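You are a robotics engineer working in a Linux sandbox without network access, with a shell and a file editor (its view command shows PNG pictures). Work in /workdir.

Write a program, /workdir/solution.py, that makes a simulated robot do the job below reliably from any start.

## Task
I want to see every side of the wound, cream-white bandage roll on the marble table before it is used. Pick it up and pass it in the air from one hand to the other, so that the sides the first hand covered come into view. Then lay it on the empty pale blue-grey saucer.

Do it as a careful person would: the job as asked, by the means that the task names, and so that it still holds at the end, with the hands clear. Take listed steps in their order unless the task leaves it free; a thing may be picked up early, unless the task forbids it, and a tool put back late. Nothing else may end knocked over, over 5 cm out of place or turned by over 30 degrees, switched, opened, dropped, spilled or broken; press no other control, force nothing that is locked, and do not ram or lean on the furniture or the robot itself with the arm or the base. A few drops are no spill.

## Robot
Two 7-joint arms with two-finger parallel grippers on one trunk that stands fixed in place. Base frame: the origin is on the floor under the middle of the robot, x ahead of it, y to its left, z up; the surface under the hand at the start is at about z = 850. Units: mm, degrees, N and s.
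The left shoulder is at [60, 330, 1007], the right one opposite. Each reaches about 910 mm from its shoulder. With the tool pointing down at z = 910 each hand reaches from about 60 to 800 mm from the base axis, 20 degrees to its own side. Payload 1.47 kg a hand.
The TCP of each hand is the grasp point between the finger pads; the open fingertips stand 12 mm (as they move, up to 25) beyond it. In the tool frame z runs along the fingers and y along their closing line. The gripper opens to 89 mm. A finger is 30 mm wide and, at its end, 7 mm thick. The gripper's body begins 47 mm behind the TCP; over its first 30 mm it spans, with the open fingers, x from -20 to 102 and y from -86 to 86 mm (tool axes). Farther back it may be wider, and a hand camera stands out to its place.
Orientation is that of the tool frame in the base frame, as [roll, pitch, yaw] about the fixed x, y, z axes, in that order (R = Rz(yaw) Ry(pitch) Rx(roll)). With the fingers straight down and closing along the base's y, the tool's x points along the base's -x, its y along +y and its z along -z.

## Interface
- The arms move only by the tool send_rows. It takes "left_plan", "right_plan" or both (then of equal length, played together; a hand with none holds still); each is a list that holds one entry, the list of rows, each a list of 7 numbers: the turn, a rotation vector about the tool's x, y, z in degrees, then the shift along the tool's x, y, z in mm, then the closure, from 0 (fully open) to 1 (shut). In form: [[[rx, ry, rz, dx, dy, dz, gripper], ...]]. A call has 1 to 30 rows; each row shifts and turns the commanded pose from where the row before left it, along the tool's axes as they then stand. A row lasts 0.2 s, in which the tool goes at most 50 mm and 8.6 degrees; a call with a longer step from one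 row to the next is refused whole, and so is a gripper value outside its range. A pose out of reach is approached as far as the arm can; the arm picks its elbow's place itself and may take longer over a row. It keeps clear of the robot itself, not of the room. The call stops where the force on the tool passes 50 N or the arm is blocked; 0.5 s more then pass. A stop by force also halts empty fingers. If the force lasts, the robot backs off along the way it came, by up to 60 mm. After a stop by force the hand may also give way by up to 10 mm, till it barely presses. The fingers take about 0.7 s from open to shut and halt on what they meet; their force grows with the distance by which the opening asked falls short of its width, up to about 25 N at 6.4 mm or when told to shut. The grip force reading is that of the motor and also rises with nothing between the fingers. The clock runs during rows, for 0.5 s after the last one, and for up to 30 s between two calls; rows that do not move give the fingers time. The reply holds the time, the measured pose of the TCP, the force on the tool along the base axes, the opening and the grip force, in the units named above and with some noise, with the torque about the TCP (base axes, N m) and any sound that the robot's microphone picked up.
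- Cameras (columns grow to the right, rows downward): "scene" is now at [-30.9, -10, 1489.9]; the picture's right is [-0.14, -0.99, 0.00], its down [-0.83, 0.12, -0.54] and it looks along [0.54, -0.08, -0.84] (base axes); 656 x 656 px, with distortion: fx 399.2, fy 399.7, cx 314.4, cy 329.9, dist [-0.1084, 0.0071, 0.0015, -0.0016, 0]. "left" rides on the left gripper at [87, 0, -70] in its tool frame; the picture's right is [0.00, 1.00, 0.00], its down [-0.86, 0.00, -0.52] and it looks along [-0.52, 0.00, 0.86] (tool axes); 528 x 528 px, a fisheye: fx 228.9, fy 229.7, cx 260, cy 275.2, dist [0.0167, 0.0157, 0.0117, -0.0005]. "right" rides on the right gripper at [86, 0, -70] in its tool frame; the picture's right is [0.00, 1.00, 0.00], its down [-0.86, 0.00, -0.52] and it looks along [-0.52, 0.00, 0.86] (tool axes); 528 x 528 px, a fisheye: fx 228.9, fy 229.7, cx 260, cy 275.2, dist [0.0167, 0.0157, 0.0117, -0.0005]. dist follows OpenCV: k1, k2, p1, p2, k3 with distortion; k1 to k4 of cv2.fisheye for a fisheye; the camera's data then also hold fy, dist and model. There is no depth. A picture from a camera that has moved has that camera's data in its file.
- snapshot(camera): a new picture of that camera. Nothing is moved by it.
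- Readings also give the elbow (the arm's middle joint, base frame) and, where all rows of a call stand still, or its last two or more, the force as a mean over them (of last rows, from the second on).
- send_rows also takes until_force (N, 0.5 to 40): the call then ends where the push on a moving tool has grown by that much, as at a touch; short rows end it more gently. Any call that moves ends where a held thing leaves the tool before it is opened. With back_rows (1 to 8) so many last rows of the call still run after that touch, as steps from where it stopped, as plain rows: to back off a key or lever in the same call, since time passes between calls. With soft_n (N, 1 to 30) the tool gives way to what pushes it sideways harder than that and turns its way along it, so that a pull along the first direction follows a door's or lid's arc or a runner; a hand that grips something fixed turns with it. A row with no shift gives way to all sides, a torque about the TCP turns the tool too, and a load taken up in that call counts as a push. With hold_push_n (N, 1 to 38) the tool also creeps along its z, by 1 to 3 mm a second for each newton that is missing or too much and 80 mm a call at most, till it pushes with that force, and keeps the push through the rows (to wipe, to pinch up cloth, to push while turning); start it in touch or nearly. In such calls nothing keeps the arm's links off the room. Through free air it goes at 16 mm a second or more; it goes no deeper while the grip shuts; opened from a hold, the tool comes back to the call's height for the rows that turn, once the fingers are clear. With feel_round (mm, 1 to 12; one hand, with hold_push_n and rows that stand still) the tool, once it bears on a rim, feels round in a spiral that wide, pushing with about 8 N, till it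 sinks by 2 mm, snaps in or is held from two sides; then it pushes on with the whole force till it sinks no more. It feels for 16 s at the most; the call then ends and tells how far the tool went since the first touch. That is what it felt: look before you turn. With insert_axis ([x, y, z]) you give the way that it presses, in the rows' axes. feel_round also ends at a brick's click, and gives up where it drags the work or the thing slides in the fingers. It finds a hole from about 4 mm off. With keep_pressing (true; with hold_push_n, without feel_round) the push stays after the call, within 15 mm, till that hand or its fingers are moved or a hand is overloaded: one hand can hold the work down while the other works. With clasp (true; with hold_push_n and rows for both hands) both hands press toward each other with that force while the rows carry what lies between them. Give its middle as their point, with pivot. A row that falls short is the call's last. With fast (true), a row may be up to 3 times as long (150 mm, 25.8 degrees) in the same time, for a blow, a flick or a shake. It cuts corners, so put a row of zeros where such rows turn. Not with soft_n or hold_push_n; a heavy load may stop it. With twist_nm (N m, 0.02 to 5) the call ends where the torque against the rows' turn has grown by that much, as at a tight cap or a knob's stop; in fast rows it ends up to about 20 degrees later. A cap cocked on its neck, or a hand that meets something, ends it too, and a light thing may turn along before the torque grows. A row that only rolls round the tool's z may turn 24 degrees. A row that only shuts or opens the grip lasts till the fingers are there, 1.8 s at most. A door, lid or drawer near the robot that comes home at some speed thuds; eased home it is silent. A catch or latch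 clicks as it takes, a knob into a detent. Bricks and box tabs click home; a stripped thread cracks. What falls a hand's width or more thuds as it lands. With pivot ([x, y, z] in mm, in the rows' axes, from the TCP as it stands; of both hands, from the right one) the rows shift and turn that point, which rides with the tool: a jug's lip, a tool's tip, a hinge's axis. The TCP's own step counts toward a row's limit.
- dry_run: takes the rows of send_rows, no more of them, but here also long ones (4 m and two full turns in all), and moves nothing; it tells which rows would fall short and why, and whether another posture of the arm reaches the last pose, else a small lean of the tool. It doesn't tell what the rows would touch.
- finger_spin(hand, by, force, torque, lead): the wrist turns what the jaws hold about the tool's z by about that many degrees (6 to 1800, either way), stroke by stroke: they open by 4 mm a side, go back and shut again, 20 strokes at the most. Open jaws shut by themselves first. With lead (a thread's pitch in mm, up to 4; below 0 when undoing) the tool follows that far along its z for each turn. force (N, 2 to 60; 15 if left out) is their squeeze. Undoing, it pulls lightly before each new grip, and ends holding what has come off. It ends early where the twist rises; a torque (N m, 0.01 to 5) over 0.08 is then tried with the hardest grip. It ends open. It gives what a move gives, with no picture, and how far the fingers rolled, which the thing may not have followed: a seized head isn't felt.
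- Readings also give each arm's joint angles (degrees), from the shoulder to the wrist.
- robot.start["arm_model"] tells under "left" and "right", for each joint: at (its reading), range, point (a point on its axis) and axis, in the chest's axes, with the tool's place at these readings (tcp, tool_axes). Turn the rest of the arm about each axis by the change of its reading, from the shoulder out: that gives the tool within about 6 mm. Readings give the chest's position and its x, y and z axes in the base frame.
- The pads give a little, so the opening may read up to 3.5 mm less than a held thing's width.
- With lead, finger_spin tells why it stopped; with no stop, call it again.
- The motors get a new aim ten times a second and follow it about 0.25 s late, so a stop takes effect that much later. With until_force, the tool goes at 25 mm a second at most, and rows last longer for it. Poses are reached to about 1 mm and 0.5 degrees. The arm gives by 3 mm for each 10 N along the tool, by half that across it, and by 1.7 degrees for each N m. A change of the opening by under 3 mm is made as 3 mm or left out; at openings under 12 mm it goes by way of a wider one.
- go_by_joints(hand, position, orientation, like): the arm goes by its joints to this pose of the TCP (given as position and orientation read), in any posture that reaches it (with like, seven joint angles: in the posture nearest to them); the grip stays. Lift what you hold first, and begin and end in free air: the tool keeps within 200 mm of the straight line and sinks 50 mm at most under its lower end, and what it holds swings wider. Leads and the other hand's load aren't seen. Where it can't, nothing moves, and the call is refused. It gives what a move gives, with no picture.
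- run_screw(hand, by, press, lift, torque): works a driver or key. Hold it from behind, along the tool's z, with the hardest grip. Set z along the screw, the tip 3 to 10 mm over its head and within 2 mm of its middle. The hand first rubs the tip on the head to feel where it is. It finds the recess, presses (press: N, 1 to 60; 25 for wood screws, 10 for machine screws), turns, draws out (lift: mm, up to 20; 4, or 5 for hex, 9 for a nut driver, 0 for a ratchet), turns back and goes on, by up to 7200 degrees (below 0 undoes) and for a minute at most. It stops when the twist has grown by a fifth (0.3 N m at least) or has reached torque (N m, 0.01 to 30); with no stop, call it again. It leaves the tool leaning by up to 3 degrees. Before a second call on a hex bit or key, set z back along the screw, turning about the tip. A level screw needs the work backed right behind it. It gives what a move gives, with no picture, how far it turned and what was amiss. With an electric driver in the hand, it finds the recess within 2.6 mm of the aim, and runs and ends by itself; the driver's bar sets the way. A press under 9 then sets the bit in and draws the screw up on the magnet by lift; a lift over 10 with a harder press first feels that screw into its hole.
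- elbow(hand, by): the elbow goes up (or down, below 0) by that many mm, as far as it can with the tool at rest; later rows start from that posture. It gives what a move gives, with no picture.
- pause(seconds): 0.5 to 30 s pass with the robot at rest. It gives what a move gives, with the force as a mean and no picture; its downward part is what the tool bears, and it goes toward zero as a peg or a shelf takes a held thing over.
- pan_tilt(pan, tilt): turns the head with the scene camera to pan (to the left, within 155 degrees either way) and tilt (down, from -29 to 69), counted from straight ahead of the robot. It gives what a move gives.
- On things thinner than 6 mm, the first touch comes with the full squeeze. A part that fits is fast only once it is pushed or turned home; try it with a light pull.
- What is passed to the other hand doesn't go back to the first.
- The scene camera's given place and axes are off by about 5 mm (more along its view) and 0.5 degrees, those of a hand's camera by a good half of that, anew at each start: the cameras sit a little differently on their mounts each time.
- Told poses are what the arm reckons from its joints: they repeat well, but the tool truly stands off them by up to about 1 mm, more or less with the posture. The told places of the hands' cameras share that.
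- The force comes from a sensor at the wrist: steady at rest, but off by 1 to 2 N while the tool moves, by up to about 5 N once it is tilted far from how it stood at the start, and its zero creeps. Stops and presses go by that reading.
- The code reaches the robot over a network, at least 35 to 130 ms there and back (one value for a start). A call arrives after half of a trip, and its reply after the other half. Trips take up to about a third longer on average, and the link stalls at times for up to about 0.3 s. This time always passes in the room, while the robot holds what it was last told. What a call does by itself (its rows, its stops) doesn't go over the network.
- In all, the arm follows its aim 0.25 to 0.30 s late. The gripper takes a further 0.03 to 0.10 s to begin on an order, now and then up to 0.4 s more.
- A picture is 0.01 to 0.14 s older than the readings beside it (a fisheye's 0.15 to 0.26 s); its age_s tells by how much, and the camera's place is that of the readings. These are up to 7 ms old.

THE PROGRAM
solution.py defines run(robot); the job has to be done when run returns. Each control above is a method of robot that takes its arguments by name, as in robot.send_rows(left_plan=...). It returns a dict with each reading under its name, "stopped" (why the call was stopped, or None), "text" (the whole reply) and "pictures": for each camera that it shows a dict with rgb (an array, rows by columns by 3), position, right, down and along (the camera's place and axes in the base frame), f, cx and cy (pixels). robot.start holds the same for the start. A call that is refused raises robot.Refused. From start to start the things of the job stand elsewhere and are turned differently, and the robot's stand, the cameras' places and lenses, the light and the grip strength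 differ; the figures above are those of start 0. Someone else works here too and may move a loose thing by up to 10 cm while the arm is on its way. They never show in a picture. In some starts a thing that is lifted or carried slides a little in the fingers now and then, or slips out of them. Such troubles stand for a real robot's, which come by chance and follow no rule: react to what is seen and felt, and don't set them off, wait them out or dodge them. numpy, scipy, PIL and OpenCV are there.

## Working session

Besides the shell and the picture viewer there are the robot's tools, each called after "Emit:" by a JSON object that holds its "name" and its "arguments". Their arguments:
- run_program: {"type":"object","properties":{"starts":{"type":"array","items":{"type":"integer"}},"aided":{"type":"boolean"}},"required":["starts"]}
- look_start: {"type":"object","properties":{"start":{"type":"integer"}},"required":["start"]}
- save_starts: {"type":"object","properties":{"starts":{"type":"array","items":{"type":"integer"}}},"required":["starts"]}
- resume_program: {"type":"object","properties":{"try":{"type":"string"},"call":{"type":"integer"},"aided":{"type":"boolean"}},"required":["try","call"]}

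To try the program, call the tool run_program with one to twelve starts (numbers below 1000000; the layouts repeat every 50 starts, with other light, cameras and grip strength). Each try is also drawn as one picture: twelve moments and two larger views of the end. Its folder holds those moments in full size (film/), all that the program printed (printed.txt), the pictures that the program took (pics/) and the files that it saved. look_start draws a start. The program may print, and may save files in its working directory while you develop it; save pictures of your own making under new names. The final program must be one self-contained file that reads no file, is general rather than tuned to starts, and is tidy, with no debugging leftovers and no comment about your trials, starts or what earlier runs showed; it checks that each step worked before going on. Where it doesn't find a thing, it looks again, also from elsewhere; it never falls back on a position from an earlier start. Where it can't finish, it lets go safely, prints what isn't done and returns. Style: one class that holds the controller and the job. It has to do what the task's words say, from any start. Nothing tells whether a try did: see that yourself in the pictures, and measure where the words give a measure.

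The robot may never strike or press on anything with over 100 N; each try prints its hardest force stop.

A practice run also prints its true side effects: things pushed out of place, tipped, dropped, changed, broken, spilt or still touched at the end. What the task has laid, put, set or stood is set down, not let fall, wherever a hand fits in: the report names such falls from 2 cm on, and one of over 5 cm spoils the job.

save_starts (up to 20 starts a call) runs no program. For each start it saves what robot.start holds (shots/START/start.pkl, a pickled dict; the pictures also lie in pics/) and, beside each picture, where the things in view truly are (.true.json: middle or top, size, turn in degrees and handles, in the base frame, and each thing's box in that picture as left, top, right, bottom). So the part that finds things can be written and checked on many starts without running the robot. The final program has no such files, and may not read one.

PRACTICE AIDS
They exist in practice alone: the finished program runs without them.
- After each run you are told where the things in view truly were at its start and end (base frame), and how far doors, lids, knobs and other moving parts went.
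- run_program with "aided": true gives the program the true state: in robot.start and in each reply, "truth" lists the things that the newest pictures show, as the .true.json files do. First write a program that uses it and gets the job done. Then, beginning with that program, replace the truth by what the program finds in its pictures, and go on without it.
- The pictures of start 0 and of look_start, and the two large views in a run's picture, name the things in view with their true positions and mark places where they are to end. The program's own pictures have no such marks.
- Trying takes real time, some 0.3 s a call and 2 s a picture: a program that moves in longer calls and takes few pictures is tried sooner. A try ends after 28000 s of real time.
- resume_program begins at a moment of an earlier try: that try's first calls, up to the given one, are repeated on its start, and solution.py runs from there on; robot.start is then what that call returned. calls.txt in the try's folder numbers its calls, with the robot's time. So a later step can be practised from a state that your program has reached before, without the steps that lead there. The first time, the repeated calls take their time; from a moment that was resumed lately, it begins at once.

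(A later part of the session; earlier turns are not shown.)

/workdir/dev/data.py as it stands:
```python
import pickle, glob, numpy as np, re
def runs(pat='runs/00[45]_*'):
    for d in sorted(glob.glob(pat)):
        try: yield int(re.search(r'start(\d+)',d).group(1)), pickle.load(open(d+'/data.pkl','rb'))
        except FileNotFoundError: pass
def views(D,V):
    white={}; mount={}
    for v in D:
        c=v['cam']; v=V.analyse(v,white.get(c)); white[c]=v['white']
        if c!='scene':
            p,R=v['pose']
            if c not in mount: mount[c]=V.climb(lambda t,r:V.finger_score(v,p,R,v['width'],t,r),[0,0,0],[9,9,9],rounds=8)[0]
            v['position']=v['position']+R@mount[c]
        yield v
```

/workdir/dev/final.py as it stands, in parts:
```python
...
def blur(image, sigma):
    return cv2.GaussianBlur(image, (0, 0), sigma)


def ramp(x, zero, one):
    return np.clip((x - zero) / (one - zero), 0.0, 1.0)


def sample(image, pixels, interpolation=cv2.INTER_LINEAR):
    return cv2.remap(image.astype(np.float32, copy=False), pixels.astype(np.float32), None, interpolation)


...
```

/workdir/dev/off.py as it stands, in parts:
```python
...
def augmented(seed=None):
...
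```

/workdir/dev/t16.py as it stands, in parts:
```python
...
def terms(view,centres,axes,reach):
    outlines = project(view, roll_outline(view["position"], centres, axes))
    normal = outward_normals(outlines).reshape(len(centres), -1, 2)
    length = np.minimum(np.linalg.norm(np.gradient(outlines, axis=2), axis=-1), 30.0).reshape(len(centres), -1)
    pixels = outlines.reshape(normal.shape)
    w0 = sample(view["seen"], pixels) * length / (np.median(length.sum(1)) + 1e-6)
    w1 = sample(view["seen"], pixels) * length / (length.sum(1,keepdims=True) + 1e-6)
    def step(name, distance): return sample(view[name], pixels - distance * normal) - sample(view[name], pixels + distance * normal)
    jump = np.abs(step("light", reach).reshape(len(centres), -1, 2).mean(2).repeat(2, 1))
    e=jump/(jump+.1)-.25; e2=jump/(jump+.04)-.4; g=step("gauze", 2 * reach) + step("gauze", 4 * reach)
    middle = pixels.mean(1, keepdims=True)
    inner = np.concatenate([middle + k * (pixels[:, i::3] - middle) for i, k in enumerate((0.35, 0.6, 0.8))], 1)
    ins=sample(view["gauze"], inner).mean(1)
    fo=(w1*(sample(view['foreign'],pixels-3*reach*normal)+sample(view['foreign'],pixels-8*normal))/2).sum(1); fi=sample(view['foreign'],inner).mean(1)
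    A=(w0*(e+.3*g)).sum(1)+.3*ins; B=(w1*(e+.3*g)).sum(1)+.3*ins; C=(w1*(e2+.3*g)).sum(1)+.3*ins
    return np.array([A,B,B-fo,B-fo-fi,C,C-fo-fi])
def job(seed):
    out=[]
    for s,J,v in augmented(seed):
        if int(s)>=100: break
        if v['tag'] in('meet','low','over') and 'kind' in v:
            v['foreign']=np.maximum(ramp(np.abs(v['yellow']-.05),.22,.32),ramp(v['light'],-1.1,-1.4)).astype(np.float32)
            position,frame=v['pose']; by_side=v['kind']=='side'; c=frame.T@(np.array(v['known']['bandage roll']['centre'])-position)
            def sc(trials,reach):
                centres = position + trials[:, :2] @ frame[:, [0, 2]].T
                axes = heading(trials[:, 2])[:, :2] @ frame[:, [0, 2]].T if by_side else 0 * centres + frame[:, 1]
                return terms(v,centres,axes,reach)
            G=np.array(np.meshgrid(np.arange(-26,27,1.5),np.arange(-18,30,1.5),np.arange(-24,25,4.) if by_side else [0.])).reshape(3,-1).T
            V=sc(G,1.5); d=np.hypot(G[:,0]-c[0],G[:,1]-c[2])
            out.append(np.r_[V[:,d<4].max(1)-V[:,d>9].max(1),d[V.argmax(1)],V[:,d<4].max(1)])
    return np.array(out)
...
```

```bash
cd /workdir; cat > dev/t17.py <<'EOF'
from off import *
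ims=[]
for seed,names in((1,('53','13','7','50')),(4,('4','56','2'))):
  for s,J,v in augmented(seed):
    if int(s)>=100: break
    if s in names and v['tag']==('over' if s in('4','13','53') else 'meet'):
        row=[v['rgb']]
        for sg,w in((1.5,3.),(2.,4.)):
            gy,gx=np.gradient(blur(v['light'],sg)-blur(v['light'],3*sg)); a,b,c=blur(gx*gx,w),blur(gy*gy,w),blur(gx*gy,w)
            e=np.sqrt(np.maximum((a+b)/2-np.sqrt(((a-b)/2)**2+c*c),0))
            row.append(cv2.applyColorMap((ramp(e,0,.008)*255).astype(np.uint8),cv2.COLORMAP_TURBO)[...,::-1])
        ims.append(np.vstack([r[140:470,130:400] for r in row]))
cv2.imwrite('dev/a.png',np.hstack(ims)[...,::-1])
EOF
python dev/t17.py; grep -h roll_in_hand runs/007*/log.txt | awk '{print $NF}' | tr -d ')' | tr '\n' ' '
```

```text
0.00 0.00 -1.86 0.00 0.00 -1.39 0.00 0.00 -1.08 0.00 0.00 0.00 -0.67 0.00 0.00 -1.79 0.00 0.00 -1.45 0.00 0.00 1.01 0.00 0.00 -1.27 0.00 0.00 -1.01 -0.31 -0.43 0.00 0.00 0.00 -2.49 0.00 0.00 0.80 
```

View /workdir/dev/a.png

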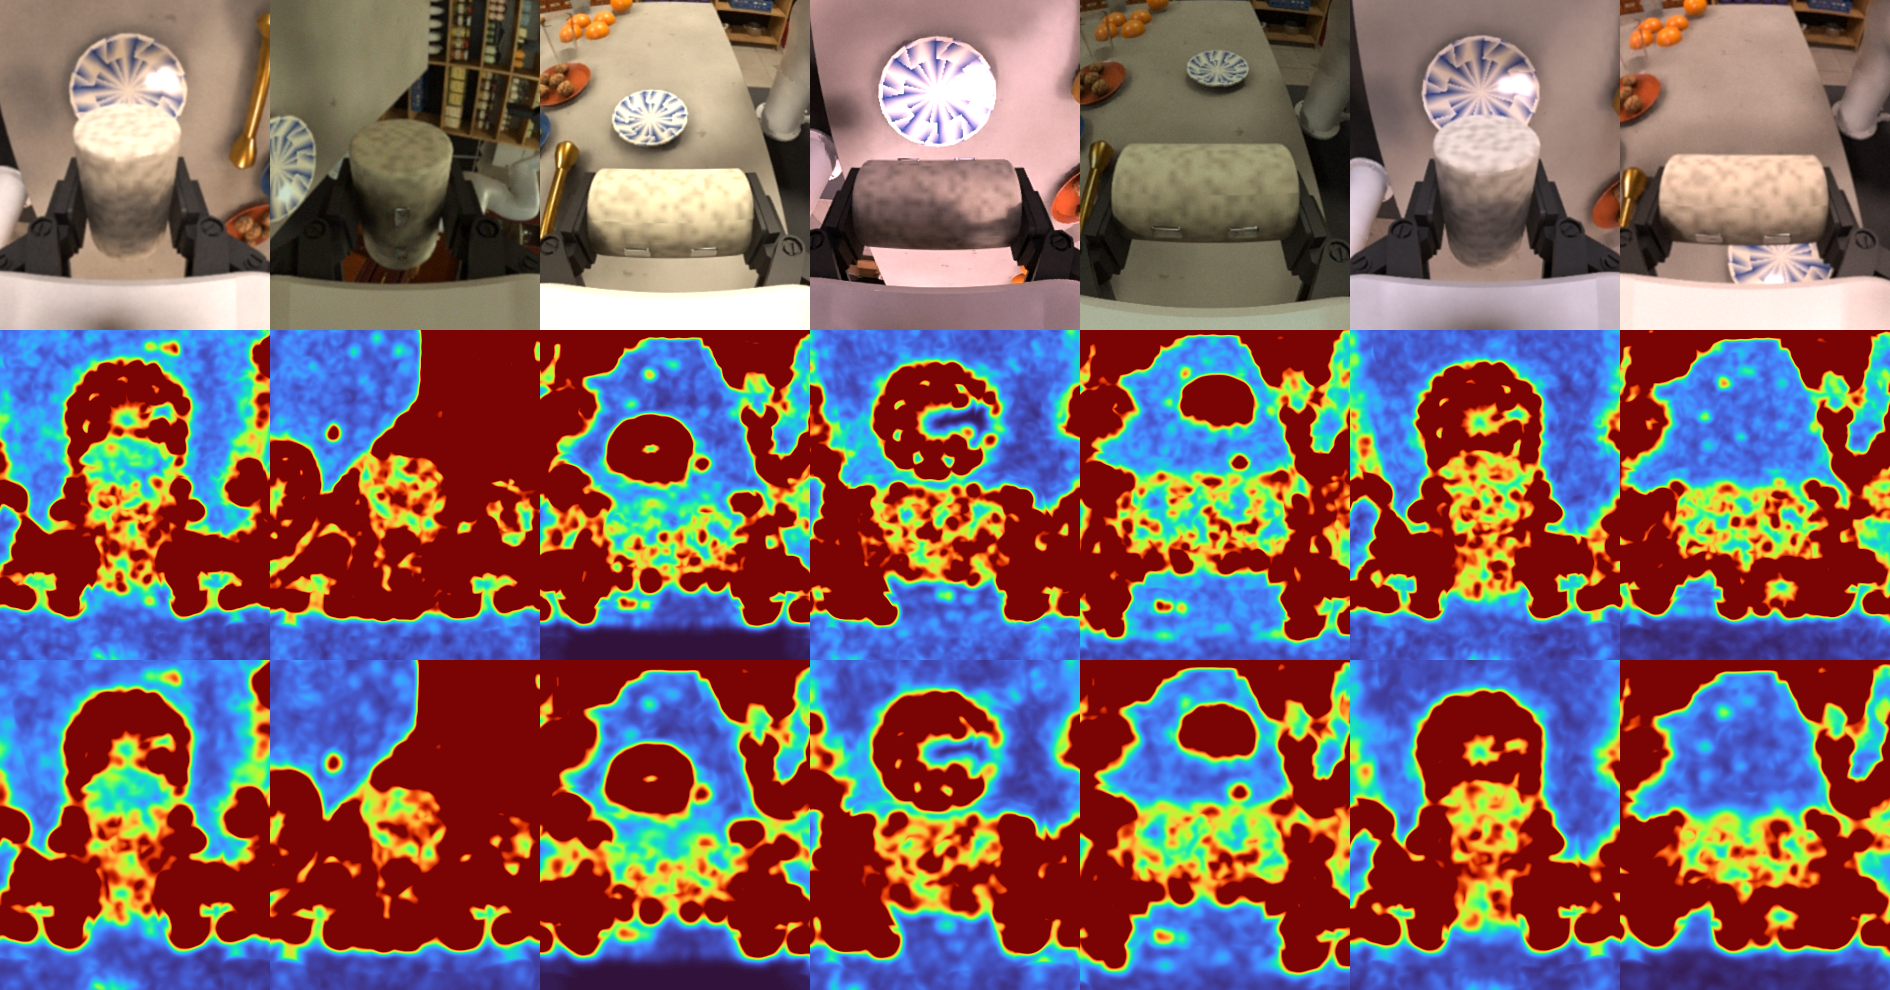

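```bash
cd /workdir; python - <<'EOF'
s=open('dev/t16.py').read()
s=s.replace("return np.array([A,B,B-fo,B-fo-fi,C,C-fo-fi])","""ring=np.concatenate([middle + k * (pixels[:, i::2] - middle) for i, k in enumerate((0.6, 0.8))], 1); h=sample(view['hard'],ring).mean(1)
    return np.array([A,B,A-.5*h,B-.5*h,A-h,B-h])""")
s=s.replace("            position,frame=v['pose']","            v['hard']=ramp(v['relief'],.015,.03)\n            position,frame=v['pose']")
s=s.replace("V=sc(G,1.5);","V=sc(G,1.5)-float(sys.argv[1])*((G[:,0]/20)**2+((G[:,1]-9)/20)**2+((G[:,2]-v['pitch'])/20)**2);")
open('dev/t16.py','w').write(s)
EOF
python dev/t16.py 0.1; python dev/t16.py 0.2
```

```text
margin min [0.11 0.07 0.1  0.05 0.08 0.02] p10 [0.15 0.21 0.18 0.22 0.18 0.2 ] err max [3.05 4.16 4.16 4.16 4.16 4.16] mean [1.18 1.31 1.32 1.36 1.36 1.4 ] fit min [0.72 0.72 0.69 0.7  0.6  0.65]
margin min [-0.08 -0.04 -0.03  0.    0.01  0.03] p10 [0.16 0.18 0.16 0.17 0.17 0.15] err max [24.53 20.77 19.89  2.98  2.98  6.21] mean [1.92 1.59 1.56 1.3  1.27 1.48] fit min [0.41 0.42 0.36 0.37 0.31 0.32]
margin min [0.1  0.1  0.11 0.07 0.09 0.02] p10 [0.15 0.18 0.16 0.18 0.17 0.17] err max [3.05 2.98 3.05 2.98 3.05 6.21] mean [1.34 1.32 1.33 1.36 1.39 1.48] fit min [0.71 0.71 0.68 0.68 0.61 0.64]
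margin min [0.1  0.05 0.08 0.03 0.06 0.02] p10 [0.14 0.19 0.17 0.19 0.17 0.17] err max [3.05 4.16 3.05 4.16 3.05 7.51] mean [1.16 1.27 1.2  1.33 1.29 1.42] fit min [0.72 0.73 0.68 0.7  0.59 0.64]
margin min [0.07 0.09 0.1  0.06 0.09 0.05] p10 [0.2  0.22 0.19 0.23 0.2  0.23] err max [3.05 4.16 4.16 4.16 4.16 4.16] mean [1.18 1.26 1.27 1.24 1.37 1.35] fit min [0.72 0.72 0.67 0.7  0.59 0.63]
margin min [0.04 0.07 0.08 0.1  0.1  0.07] p10 [0.17 0.18 0.16 0.2  0.17 0.2 ] err max [3.05 2.97 3.05 2.98 2.97 6.21] mean [1.19 1.23 1.26 1.28 1.23 1.4 ] fit min [0.41 0.42 0.36 0.37 0.31 0.32]
margin min [0.07 0.11 0.1  0.08 0.11 0.04] p10 [0.16 0.19 0.18 0.21 0.17 0.21] err max [5.1  2.98 3.05 2.98 3.05 6.21] mean [1.43 1.27 1.35 1.34 1.41 1.45] fit min [0.7  0.71 0.66 0.68 0.6  0.64]
margin min [0.09 0.07 0.09 0.05 0.07 0.03] p10 [0.15 0.2  0.17 0.22 0.18 0.21] err max [3.05 4.16 3.05 4.16 3.05 4.16] mean [1.1  1.19 1.2  1.31 1.31 1.32] fit min [0.72 0.73 0.67 0.7  0.58 0.62]
```

```bash
cd /workdir; cat dev/final.py; echo ------; cat dev/hooks.py; ls runs dev
```

```text
"""Picks up the bandage roll, passes it to the other hand, shows it and lays it on the saucer.

One hand takes the roll by its end faces and the other by its round side, or the other way
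round, so the second hand never covers what the first one did. Units: mm, degrees and N.
"""

import cv2
import numpy as np
from scipy import ndimage
from scipy.spatial.transform import Rotation

TABLE_Z = 850.0
ROLL_RADIUS, ROLL_LENGTH = 22.6, 74.0
SAUCER_RADIUS, SAUCER_HEIGHT = 62.0, 20.0
ON_TABLE_Z, ON_SAUCER_Z = TABLE_Z + 23, TABLE_Z + 34  # height of the lying roll's axis
HOVER_Z, PARK_Z = TABLE_Z + 170, TABLE_Z + 270
MEETING_POINT = np.array([330.0, 0.0, TABLE_Z + 180])
GRID_X, GRID_Y = np.arange(100, 660, 2.0), np.arange(-760, 760, 2.0)  # the table within reach
UP = np.array([0.0, 0.0, 1.0])

SIDE = {"left": 1.0, "right": -1.0}
OTHER = {"left": "right", "right": "left", "ends": "side", "side": "ends"}
READY_JOINTS = [45, -40, -19, 124, -12, 95, -60]
FULLY_OPEN = 88.7
HELD_WIDTH = {"ends": 75.0, "side": 45.0}
OPENING = {"ends": FULLY_OPEN, "side": 64.0}
SETBACK = {"ends": 3.0, "side": 8.0}  # how far the TCP stays short of the roll's axis
PARK_Y = 260.0
OUTLOOKS = ((0, PARK_Y), (30, 520), (-30, 520), (0, 200))  # head pan, and how far out the hands stand
ATTEMPTS = 10


# Geometry

def unit(v):
    return v / np.maximum(np.linalg.norm(v, axis=-1, keepdims=True), 1e-9)


def turn(rotation_vector):
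    return Rotation.from_rotvec(rotation_vector, degrees=True).as_matrix()


def heading(yaw):
    """Level unit vectors at these yaws."""
    yaw = np.radians(yaw)
    return np.stack([np.cos(yaw), np.sin(yaw), 0 * yaw], -1)


def upright(yaw):
    """Tool frame with the fingers straight down and the camera's side toward yaw."""
    return np.c_[heading(yaw), heading(yaw - 90), -UP]


def yaw_and_lean(frame):
    """Splits a tool frame so that it equals turn(lean) @ upright(yaw)."""
    axis = np.cross(-UP, frame[:, 2])
    lean = unit(axis) * np.degrees(np.arctan2(np.linalg.norm(axis), -frame[2, 2]))
    x = turn(-lean) @ frame[:, 0]
    return np.degrees(np.arctan2(x[1], x[0])), lean


def inward(hand, spin):
    """Tool frame that points at the other hand; its camera is ahead at spin 0, on top at 90."""
    return turn([-70 * SIDE[hand], 0, 0]) @ upright(-spin * SIDE[hand])


def wrist_stop(hand, position):
    """Yaw, mirrored for the right hand, at which the last joint is wound fully back."""
    return np.degrees(np.arctan2(400 - SIDE[hand] * position[1], -position[0])) % 360


def winding(hand, position, yaw):
    """How far (0 to 360) the last joint is from that stop when the tool has this yaw."""
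    return (SIDE[hand] * yaw - wrist_stop(hand, position)) % 360


def plane(xs, ys, z):
    x, y = np.meshgrid(xs, ys, indexing="ij")
    return np.stack([x, y, np.full(x.shape, z)], -1)


def rim(centre, radius=SAUCER_RADIUS, height=SAUCER_HEIGHT):
    return np.r_[centre[:2], TABLE_Z + height] + radius * heading(np.arange(0, 360, 10))


def roll_outline(eye, centres, axes):
    """Points along the four sides of the roll's silhouette from eye, for many poses at once."""
    centres, axes = centres[:, None], axes[:, None]
    along = ((eye - centres) * axes).sum(-1, keepdims=True)
    across = eye - centres - along * axes
    near = unit(across)
    aside = np.cross(axes, near)
    limb = np.arccos(np.minimum(ROLL_RADIUS / np.linalg.norm(across, axis=-1, keepdims=True), 0.99))
    t = np.linspace(-1, 1, 33)[None, 1::2, None]
    sides = []
    for sign in (1, -1):
        face_shows = sign * along > ROLL_LENGTH / 2
        arc = np.where(face_shows, np.pi - sign * t * (np.pi - limb), sign * t * limb)
        for angle, offset, radius in ((arc, sign, ROLL_RADIUS - 0.6), (sign * limb, -sign * t, ROLL_RADIUS)):
            spoke = np.cos(angle) * near + np.sin(angle) * aside
            sides.append(centres + axes * offset * ROLL_LENGTH / 2 + radius * spoke)
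    return np.stack(sides, 1)


def clearance(obstacles, position, frame, opening):
    """Soft minimum, 30 at most, of the distances from obstacle points to a hand coming down."""
    x, y, z = ((obstacles - position) @ frame).T[..., None]
    half = opening / 2
    back, front, wide, deep = np.array([
        [-15, 15, half + 8, 20], [-15, 15, half + 14, 8],                                # fingers
        [-20, 20, half + 22, -22], [-20, 20, half + 32, -36], [-20, 20, half + 44, -47],  # linkage
        [-20, 102, 20, -47]]).T                                                          # camera
    gaps = np.stack([np.maximum(back - x, x - front), np.abs(y) - wide, z - deep], -1)
    distances = np.linalg.norm(gaps.clip(0), axis=-1).min(1)
    return -5 * np.log(np.exp(-distances / 5).sum() / 10 + np.exp(-30 / 5))


# Pictures

def blur(image, sigma):
    return cv2.GaussianBlur(image, (0, 0), sigma)


def ramp(x, zero, one):
    return np.clip((x - zero) / (one - zero), 0.0, 1.0)


def sample(image, pixels, interpolation=cv2.INTER_LINEAR):
    return cv2.remap(image.astype(np.float32, copy=False), pixels.astype(np.float32), None, interpolation)


def project(view, points):
    """Pixels of points in the base frame; points out of sight land far outside the picture."""
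    axes = np.array([view["right"], view["down"], view["along"]])
    x, y, z = np.moveaxis((points - view["position"]) @ axes.T, -1, 0)
    k = view["dist"]
    r = np.hypot(x, y) + 1e-9
    angle = np.arctan2(r, z)
    if view["model"] == "fisheye":
        scale = angle * np.polyval([k[3], k[2], k[1], k[0], 1.0], angle ** 2) / r
        u, v, widest = x * scale, y * scale, 1.3
    else:
        x, y = x / np.maximum(z, 1.0), y / np.maximum(z, 1.0)
        r2 = x * x + y * y
        scale = np.polyval([k[4], k[1], k[0], 1.0], r2)
        u = x * scale + 2 * k[2] * x * y + k[3] * (r2 + 2 * x * x)
        v = y * scale + 2 * k[3] * x * y + k[2] * (r2 + 2 * y * y)
        widest = 1.0
    pixels = np.stack([view["f"] * u + view["cx"], view["fy"] * v + view["cy"]], -1)
    return np.where(angle[..., None] < widest, pixels, -1000.0)


def outward_normals(outlines):
    """Normals of pixel outlines given as (outline, side, point, 2)."""
    tangent = np.gradient(outlines, axis=2)
    normal = unit(np.stack([tangent[..., 1], -tangent[..., 0]], -1))
    spoke = outlines - outlines.mean((1, 2), keepdims=True)
    return normal * np.sign((normal * spoke).sum((1, 2, 3), keepdims=True))


def climb(score, start, spread, rounds=8, count=400):
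    """Maximises score(trials, edge width in pixels) with ever tighter clouds of trials."""
    rng = np.random.default_rng(0)
    leaders = np.array([start], float)
    for k in range(rounds):
        steps = rng.uniform(-1, 1, (count, len(spread))) * spread * 0.55 ** k
        trials = np.vstack([leaders, leaders[rng.integers(len(leaders), size=count)] + steps])
        values = score(trials, 1.2 + 2.5 * 0.5 ** k)
        leaders = trials[np.argsort(-values)[:6]]
    return leaders[0], values.max()


def best(options):
    """Of tuples that begin with a score, the highest; None is skipped."""
    return max(filter(None, options), key=lambda option: option[0], default=None)


class BandageJob:
    """The controller and the job. A step that fails its check raises RuntimeError."""

    def __init__(self, robot):
        self.robot = robot
        self.readings = dict(robot.start)
        self.closure = {hand: 0.0 for hand in SIDE}
        self.grip = {hand: "ends" for hand in SIDE}
        self.white = {}         # colour of the table in each camera
        self.mount = {}         # error of each hand camera's told place, in tool axes
        self.overview = []      # the latest pictures of the whole table
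        self.saucer = None      # where the saucer was last seen
        self.picked_from = None
        self.blocked = []       # tool frames in which the hand did not get down to the roll
        self.giver = self.holder = None
        self.ready = self.passed = self.shown = False

    # The job

    def run(self):
        for _ in range(ATTEMPTS):
            try:
                self.regroup()
                centre = self.survey()
                if self.holder is None:
                    self.pick_up(centre)
                if not self.passed:
                    self.hand_over()
                if not self.shown:
                    self.show()
                self.lay_down()
                print("The roll was passed from hand to hand, shown and laid on the saucer.")
                return
            except (RuntimeError, self.robot.Refused) as trouble:
                print(f"Setback: {trouble}")
            except LookupError as trouble:
                print(f"Giving up: {trouble}")
                break
        self.give_up()

    def regroup(self):
        """Brings both hands to their parking places; one that still holds the roll keeps it."""
        if not self.ready:
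            for hand in sorted(SIDE, key=lambda hand: -SIDE[hand] * self.pose(hand)[0][1]):
                position, frame = self.parking(hand)
                angles = Rotation.from_matrix(frame).as_euler("xyz", degrees=True)
                self.call("go_by_joints", hand=hand, position=position.tolist(),
                          orientation=angles.tolist(), like=READY_JOINTS)
            self.ready = True
            return
        self.call("pause", seconds=1.5)
        if self.holder and not self.holds(self.holder):
            self.holder = None
        for hand in sorted(SIDE, key=lambda hand: hand == self.holder):
            if hand != self.holder:
                self.set_opening(hand, OPENING[self.grip[hand]])
            position, frame = self.pose(hand)
            if position[2] < PARK_Z - 20:
                self.move(hand, position - 140 * frame[:, 2], frame)
        for hand in SIDE:
            self.park(hand)

    def pick_up(self, centre):
        if self.giver is None:
            self.giver = "left" if centre[1] > self.saucer[1] else "right"
        hand = OTHER[self.giver] if self.passed else self.giver
        self.park(OTHER[hand], clear_of=centre)
        self.move(hand, np.r_[centre[:2], HOVER_Z], self.parking(hand)[1])
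        view = self.look(hand)
        centre, yaw = self.spot_roll_again(view, centre, within=130)

        grip, frame = self.choose_grip(hand, centre, yaw, self.overview + [view])
        self.grip[hand] = grip
        self.move(hand, np.r_[centre[:2], HOVER_Z], frame)
        self.set_opening(hand, OPENING[grip])
        self.blocked.append(frame)
        self.move(hand, centre + 70 * UP, frame, until_force=6)
        centre, new_yaw = self.spot_roll_again(self.look(hand), centre, within=12)
        twist = (new_yaw - yaw + 90) % 180 - 90
        self.check(abs(twist) < 15, "the roll has been turned")
        frame = turn(twist * UP) @ frame
        self.move(hand, centre + 60 * UP, frame)
        self.move(hand, centre + SETBACK[grip] * UP, frame, until_force=6)
        self.blocked.pop()

        self.set_opening(hand, 0)
        self.check(self.holds(hand), "the fingers missed the roll")
        self.holder, self.picked_from = hand, centre
        self.move(hand, np.r_[centre[:2], HOVER_Z], frame)

    def choose_grip(self, hand, centre, yaw, views):
        """The grip and tool frame that leave most room round the hand and suit the wrist."""
        own = [roll_outline(view["position"], centre[None], heading(yaw)[None]).reshape(-1, 3) for view in views]
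        if centre[2] > ON_TABLE_Z:
            own = [rim(self.saucer)] * len(views)
        obstacles = self.obstacles(views, centre, own)
        options = []
        for grip, angle in (("ends", 90), ("ends", -90), ("side", 0), ("side", 180)):
            frame = upright(yaw + angle)
            merit = clearance(obstacles, centre + SETBACK[grip] * UP, frame, OPENING[grip])
            merit += 4 * (grip == "ends") - self.strain(hand, centre, yaw + angle)
            merit -= 15 * sum(frame[:, 0] @ old[:, 0] > 0.9 for old in self.blocked)
            options.append((merit, grip, frame))
        return best(options)[1:]

    def hand_over(self):
        giver, taker = self.giver, OTHER[self.giver]
        grip = self.grip[taker] = OTHER[self.grip[giver]]
        spin = {"ends": 90, "side": 0}
        offered = inward(giver, spin[self.grip[giver]])
        self.move(giver, MEETING_POINT, offered)
        centre, pitch = self.roll_in_hand(giver, [self.look(giver)])
        frame = turn(-pitch * offered[:, 1]) @ inward(taker, spin[grip])
        self.move(taker, centre - 170 * frame[:, 2], frame)
        self.move(taker, centre - 75 * frame[:, 2], frame)
        centre, _ = self.roll_in_hand(giver, [self.look(giver), self.look(taker)])
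        self.move(taker, centre - 60 * frame[:, 2], frame)
        self.move(taker, centre - SETBACK[grip] * frame[:, 2], frame, until_force=6)
        self.set_opening(taker, 0, soft_n=3)
        self.check(self.holds(taker), "the second hand missed the roll")

        self.holder = taker
        self.set_opening(giver, FULLY_OPEN)
        self.move(giver, MEETING_POINT - 170 * offered[:, 2], offered)
        self.passed = True

    def show(self):
        """Turns each of the two sides that the first hand covered toward the head."""
        self.park(self.giver)
        for spin in (-50, 130):
            self.move(self.holder, MEETING_POINT, inward(self.holder, spin))
            self.call("pause", seconds=1.0)
        self.check(self.holds(self.holder), "the roll slipped out while it was shown")
        self.shown = True

    def lay_down(self):
        hand = self.holder
        self.park(OTHER[hand], clear_of=self.saucer)
        self.move(hand, self.saucer + HOVER_Z * UP, self.parking(hand)[1])
        view = self.look(hand)
        found = self.spot_saucer(view)
        self.check(found, "the saucer is not where it was seen")
        saucer = self.saucer = found[1]

        views = self.overview + [view]
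        obstacles = self.obstacles(views, saucer, [rim(saucer)] * len(views))
        seat = saucer + ON_SAUCER_Z * UP
        yaw = max(range(0, 360, 15), key=lambda yaw: -self.strain(hand, seat, yaw)
                  + clearance(obstacles, seat, upright(yaw), OPENING[self.grip[hand]]))
        self.move(hand, saucer + HOVER_Z * UP, upright(yaw))
        self.move(hand, seat + 60 * UP, upright(yaw), until_force=6)
        view = self.look(hand)
        found = self.spot_saucer(view)
        self.check(found and np.linalg.norm(found[1] - saucer) < 12, "the saucer is not under the hand")
        self.saucer = found[1]
        self.set_down(self.saucer + ON_SAUCER_Z * UP, view)

        self.check(self.roll_on_saucer(self.look(hand)), "the roll does not lie on the saucer")
        self.park(hand)

    def set_down(self, seat, view):
        """Lowers the roll, level, until it touches with its middle at seat, and lets go."""
        hand = self.holder
        position, frame = self.pose(hand)
        centre, pitch = self.roll_in_hand(hand, [view])
< truncated lines 344-412 >
... yellow=yellow, relief=relief,
            gauze=np.maximum(cream, 0.7 * overexposed),
            blue=seen * ramp(-yellow, 0.07, 0.16) * ramp(-red, 0.02, 0.07) * ramp(np.abs(light + 0.6), 0.9, 0.65),
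            pale=plain * ramp(light, -0.7, -0.3),
            bare=(plain > 0.5) & (light > -1.1) & (relief < 0.012))
        if camera in SIDE:
            if camera not in self.mount:
                self.mount[camera] = self.mount_error(camera, view)
            view["position"] = view["position"] + self.pose(camera)[1] @ self.mount[camera]
        return view

    def mount_error(self, hand, view):
        """Shift of a hand camera that lines the dark, open fingers up with their known outline."""
        position, frame = self.pose(hand)
        edges = np.array([[[-14.6, 0.4, -20], [-14.6, 0.4, 9]], [[-11.6, 0.4, 12], [11.6, 0.4, 12]],
                          [[14.6, 1.9, 12], [14.6, 6.2, 12]], [[14.6, 7.7, 9], [14.6, 9.1, -20]]])
        finger = np.linspace(edges[:, 0], edges[:, 1], 8, axis=1) + [0, self.width(hand) / 2, 0]
        fingers = np.stack([finger, finger * [1, -1, 1]])

        def score(shifts, reach):
            points = position + (fingers - shifts[:, None, None, None]) @ frame.T
            pixels = project(view, points).reshape(-1, 4, 8, 2)
            across = reach * outward_normals(pixels).reshape(len(shifts), -1, 2)
            pixels = pixels.reshape(across.shape)
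            jump = sample(view["light"], pixels + across) - sample(view["light"], pixels - across)
            return (jump / (np.abs(jump) + 0.3)).mean(1)

        shift, fit = climb(score, [0, 0, 0], [9, 9, 9])
        return shift if fit > 0.3 else np.zeros(3)

    @staticmethod
    def roll_match(view, centres, axes, reach):
        """For each pose: how well a cream-white roll fits there, and how bright it is."""
        outlines = project(view, roll_outline(view["position"], centres, axes))
        normal = outward_normals(outlines).reshape(len(centres), -1, 2)
        length = np.minimum(np.linalg.norm(np.gradient(outlines, axis=2), axis=-1), 30.0).reshape(len(centres), -1)
        pixels = outlines.reshape(normal.shape)
        weight = sample(view["seen"], pixels) * length / (np.median(length.sum(1)) + 1e-6)

        def step(name, distance):
            return sample(view[name], pixels - distance * normal) - sample(view[name], pixels + distance * normal)

        jump = np.abs(step("light", reach).reshape(len(centres), -1, 2).mean(2).repeat(2, 1))
        border = jump / (jump + 0.1) - 0.25 + 0.3 * (step("gauze", 2 * reach) + step("gauze", 4 * reach))
        middle = pixels.mean(1, keepdims=True)
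        inner = np.concatenate([middle + k * (pixels[:, i::3] - middle) for i, k in enumerate((0.35, 0.6, 0.8))], 1)
        fit = (weight * border).sum(1) + 0.3 * sample(view["gauze"], inner).mean(1)
        return fit, np.median(sample(view["light"], inner), axis=1)

    def fit_lying(self, view, middle, spread):
        """Fit, centre and yaw of a roll that lies near middle; None if nothing like it does."""
        def score(trials, reach):
            centres = np.c_[trials[:, :2], np.full(len(trials), middle[2])]
            fit, light = self.roll_match(view, centres, heading(trials[:, 2]), reach)
            return fit - 0.4 * ramp(light, 0.0, -0.3)

        (x, y, yaw), fit = climb(score, [middle[0], middle[1], 0], [spread, spread, 90])
        return (fit, np.array([x, y, middle[2]]), yaw) if fit > 0.7 else None

    def spot_roll(self, view):
        """Fit, centre and yaw of the roll, on the table or on the saucer; None if it isn't seen."""
        speckled = view["gauze"] * ramp(view["light"], -0.5, 0.0) * (0.3 + ramp(view["relief"], 0.002, 0.008))
        speckled = sample(speckled, project(view, plane(GRID_X, GRID_Y, ON_TABLE_Z)))
        blobs = blur(speckled, 6.0) - blur(speckled, 20.0)
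        sightings = []
        for _ in range(4):
            i, j = np.unravel_index(blobs.argmax(), blobs.shape)
            cv2.circle(blobs, (int(j), int(i)), 22, -1.0, -1)
            xy = np.array([GRID_X[i], GRID_Y[j]])
            on_saucer = np.linalg.norm(xy - self.saucer[:2]) < SAUCER_RADIUS
            sightings.append(self.fit_lying(view, np.r_[xy, ON_SAUCER_Z if on_saucer else ON_TABLE_Z], 18))
        return best(sightings)

    def spot_roll_again(self, view, centre, within):
        found = self.spot_roll(view)
        self.check(found and np.linalg.norm(found[1] - centre) < within, "the roll is not where it was seen")
        return found[1:]

    def roll_on_saucer(self, view):
        saucer = self.spot_saucer(view)
        roll = saucer and self.fit_lying(view, saucer[1] + ON_SAUCER_Z * UP, 25)
        return bool(roll) and np.linalg.norm(roll[1][:2] - saucer[1][:2]) < 25

    def roll_in_hand(self, hand, views):
        """Centre of the held roll, and the angle by which its axis dips toward the fingertips."""
        position, frame = self.pose(hand)
        by_side = self.grip[hand] == "side"

        def score(trials, reach):
            centres = position + trials[:, :2] @ frame[:, [0, 2]].T
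            axes = heading(trials[:, 2])[:, :2] @ frame[:, [0, 2]].T if by_side else 0 * centres + frame[:, 1]
            return np.mean([self.roll_match(view, centres, axes, reach)[0] for view in views], axis=0)

        (x, z, pitch), fit = climb(score, [0, 8, 0], [22, 20, 25 * by_side])
        self.check(fit > 0.4, "the roll can't be made out in the hand")
        return position + frame @ [x, 0, z], pitch

    @staticmethod
    def spot_saucer(view):
        """Fit and floor position of a light rim round blue and white streaks; None if not seen."""
        pixels = project(view, plane(GRID_X, GRID_Y, TABLE_Z + SAUCER_HEIGHT))
        seen, light, yellow, blue, pale = (sample(view[name], pixels)
                                           for name in ("seen", "light", "yellow", "blue", "pale"))
        dx, dy = np.mgrid[-80:81:2, -80:81:2]
        radius = np.hypot(dx, dy) + 1e-6

        def ring_mean(image, inner, outer, weight=1.0):
            ring = (radius > SAUCER_RADIUS + inner) & (radius < SAUCER_RADIUS + outer)
            return cv2.filter2D(image, -1, ring * weight / ring.sum(), borderType=cv2.BORDER_CONSTANT)

        slope = np.array(np.gradient(light))
        slope *= seen / (np.hypot(*slope) + 0.04)
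        edge = -ring_mean(slope[0], -0.5, 2, dx / radius) - ring_mean(slope[1], -0.5, 2, dy / radius)
        streaks = blue * ramp(blur(yellow, 4.0) - yellow, 0.015, 0.045)
        pattern = ring_mean(ramp(np.minimum(blur(streaks, 3.0), blur(pale, 3.0)), 0.0, 0.12), -32, -4)
        fit = np.minimum(edge, pattern + 0.1 * edge)
        i, j = np.unravel_index(fit.argmax(), fit.shape)
        return (fit[i, j], np.array([GRID_X[i], GRID_Y[j], 0.0])) if fit[i, j] > 0.3 else None

    @staticmethod
    def obstacles(views, centre, outlines):
        """Points round centre through which no view sees bare table or the outlined thing."""
        span = np.arange(-160, 161, 4.0)
        cells = np.stack([plane(centre[0] + span, centre[1] + span, TABLE_Z + z) for z in range(10, 110, 6)])
        free = np.zeros(cells.shape[:3], bool)
        for view, outline in zip(views, outlines):
            pixels = project(view, cells.reshape(-1, len(span), 3))
            patches = ndimage.label(ndimage.binary_opening(view["bare"], np.ones((5, 5))))[0]
            hits = np.bincount(sample(patches, pixels[:len(span)], cv2.INTER_NEAREST).astype(int).ravel())[1:]
            if hits.max(initial=0) < 200:
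                continue
            table = ndimage.maximum_filter(patches == 1 + hits.argmax(), 5)
            outline = project(view, outline).astype(np.int32)
            if outline.min() > -1000:
                own = cv2.fillConvexPoly(np.zeros(table.shape, np.uint8), cv2.convexHull(outline), 1)
                table |= ndimage.maximum_filter(own, 15) > 0
            free |= sample(table, pixels).reshape(free.shape) > 0.5
        near_edge = (free[0].mean(1) > 0.5).argmax()
        free[:, :near_edge + 2] = True
        solid = ndimage.binary_opening(~free, np.ones((1, 3, 3)))
        return cells[solid & ndimage.binary_dilation(solid[0], iterations=2)]

    # Moving

    def call(self, control, **arguments):
        reply = getattr(self.robot, control)(**arguments)
        self.readings.update(reply)
        return reply

    @staticmethod
    def check(condition, trouble):
        if not condition:
            raise RuntimeError(trouble)

    def pose(self, hand):
        frame = Rotation.from_euler("xyz", self.readings[hand + "_orientation"], degrees=True).as_matrix()
        return np.array(self.readings[hand + "_position"], float), frame

    def width(self, hand):
        return self.readings[hand + "_grip_width"]

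    def holds(self, hand):
        return self.closure[hand] == 1.0 and abs(self.width(hand) - HELD_WIDTH[self.grip[hand]]) < 7

    @staticmethod
    def strain(hand, position, yaw):
        """Cost, in mm of clearance, of a yaw that winds the wrist far from where it is at ease."""
        wound = winding(hand, position, yaw)
        return abs(wound - 130) / 25 + 100 * (abs(wound - 180) > 160)

    @staticmethod
    def parking(hand, y=PARK_Y):
        return np.array([330.0, y * SIDE[hand], PARK_Z]), upright(-90 * SIDE[hand])

    def park(self, hand, clear_of=None):
        y = PARK_Y if clear_of is None else max(PARK_Y, SIDE[hand] * clear_of[1] + 360)
        self.move(hand, *self.parking(hand, y))
        if hand != self.holder and self.closure[hand] > 0:
            self.set_opening(hand, FULLY_OPEN)

    def path(self, hand, position, frame, step=45.0):
        """Rows along a straight line that turn the tool the way round that the wrist can go."""
        start, start_frame = self.pose(hand)
        (yaw0, lean0), (yaw1, lean1) = yaw_and_lean(start_frame), yaw_and_lean(frame)
        wound = winding(hand, start, yaw0)
        wound += 360 * round((180 + self.readings[hand + "_joint angles"][6] - wound) / 360)
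        yaw0 = SIDE[hand] * (wrist_stop(hand, start) + wound)
        yaw1 = SIDE[hand] * (wrist_stop(hand, position) + winding(hand, position, yaw1))
        angle = abs(yaw1 - yaw0) + np.linalg.norm(lean1 - lean0)
        count = int(np.ceil(max(np.linalg.norm(position - start) / step, angle / 8, 1)))
        rows, before = [], start_frame
        for k in np.arange(1, count + 1) / count:
            after = turn(lean0 + k * (lean1 - lean0)) @ upright(yaw0 + k * (yaw1 - yaw0))
            rotation = Rotation.from_matrix(before.T @ after).as_rotvec(degrees=True)
            rows.append(np.r_[rotation, before.T @ (position - start) / count, self.closure[hand]].tolist())
            before = after
        return rows

    def send(self, hand, rows, **options):
        """Plays rows; returns why they were stopped, or None."""
        for first in range(0, len(rows), 30):
            stopped = self.call("send_rows", **{hand + "_plan": [rows[first:first + 30]]}, **options)["stopped"]
            if stopped:
                return stopped
        return None

    def move(self, hand, position, frame, **options):
        """Goes to a pose, and checks that the hand got there and that the roll is still held."""
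        stopped = self.send(hand, self.path(hand, position, frame), **options)
        self.check(self.holder is None or self.holds(self.holder), "the roll slipped out")
        reached, reached_frame = self.pose(hand)
        angle = np.degrees(Rotation.from_matrix(reached_frame.T @ frame).magnitude())
        self.check(np.linalg.norm(reached - position) < 6 and angle < 5,
                   f"the {hand} hand did not get to {np.round(position)}: {stopped or 'out of reach'}")

    def set_opening(self, hand, opening, **options):
        self.closure[hand] = 1.0 - opening / FULLY_OPEN
        self.send(hand, [[0, 0, 0, 0, 0, 0, self.closure[hand]]] * 2, **options)


def run(robot):
    BandageJob(robot).run()
------


# ---- development logging ----
import pickle as _pk
np.set_printoptions(precision=2, suppress=True, linewidth=220)
_LOG = []; _DATA = []
def _short(a):
    if isinstance(a, dict): return '<view>'
    if isinstance(a, (list, tuple)): return '(' + ', '.join(_short(x) for x in a[:6]) + ')'
    if isinstance(a, np.ndarray):
        if a.shape == (3, 3):
            y, l = yaw_and_lean(a); return f'R({y:.0f},{np.round(l)})'
        return str(a) if a.size < 8 else f'<{a.shape}>'
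    if isinstance(a, float): return f'{a:.2f}'
    return str(a)
def _wrap(name):
    raw = BandageJob.__dict__[name]; static = isinstance(raw, staticmethod); f = raw.__func__ if static else raw
    def g(self, *a, **k):
        try:
            r = f(*a, **k) if static else f(self, *a, **k)
        except Exception as e:
            _LOG.append(f"{self.readings['t']} {name} RAISED {e!r}"); raise
        extra = ''
        if name in ('send',):
            h = a[0]; a = (h, len(a[1])); extra = f"p {self.pose(h)[0]} {_short(self.pose(h)[1])} w {self.width(h)} F {self.readings[h+'_force']} q {self.readings[h+'_joint angles']}"
        if name == 'look':
            v = {n: r[n] for n in ('rgb','position','right','down','along','f','fy','cx','cy','dist','model')}; v.update(cam=a[0], t=self.readings['t'], holder=self.holder, grip=dict(self.grip), truth=self.readings.get('truth'), saucer=self.saucer, white=self.white[a[0]])
            if a[0] in SIDE: v.update(pose=self.pose(a[0]), width=self.width(a[0]))
            _DATA.append(v)
        if name in ('send', 'look'):
            extra += ' '.join(f" {t['name']} {t['centre']} {t.get('yaw')} {t.get('tilt')}" for t in self.readings.get('truth') or [] if t['name'] in ('bandage roll', 'salad saucer'))
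        _LOG.append(f"{self.readings['t']} {name} {_short(a)} {k or ''} -> {_short(r)} {extra}")
        return r
    setattr(BandageJob, name, g)
for _n in ('send', 'look', 'spot_roll', 'spot_saucer', 'roll_in_hand', 'choose_grip', 'mount_error', 'roll_on_saucer', 'survey', 'pick_up', 'hand_over', 'show', 'lay_down', 'regroup'): _wrap(_n)
def run(robot):
    job = BandageJob(robot)
    try: job.run()
    finally:
        open('log.txt', 'w').write('\n'.join(_LOG) + '\n'); _pk.dump(_DATA, open('views.pkl', 'wb'))
dev:
a.png
cam.py
cands.pkl
clear.py
collect.py
data.py
explore1.py
feat.py
final.py
hooks.py
kin.py
m0.png
m12.png
m18.png
m6.png
off.py
rolls.png
sheet.py
summ.py
t1.py
t10.py
t11.py
t12.py
t13.py
t14.py
t15.py
t16.py
t17.py
t2.py
t3.py
t4.py
t5.py
t6.py
t7.py
t8.py
t9.py
vision.py

runs:
002_start0
003_start11
003_start15
003_start17
003_start5
004_start1
004_start11
004_start13
004_start2
004_start4
004_start7
005_start50
005_start53
005_start55
005_start56
005_start58
005_start59
005_start60
005_start62
005_start65
005_start66
005_start67
005_start69
006_start107
006_start113
007_start100
007_start101
007_start102
007_start103
007_start104
007_start105
007_start106
007_start108
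007_start109
007_start110
007_start111
007_start112
```

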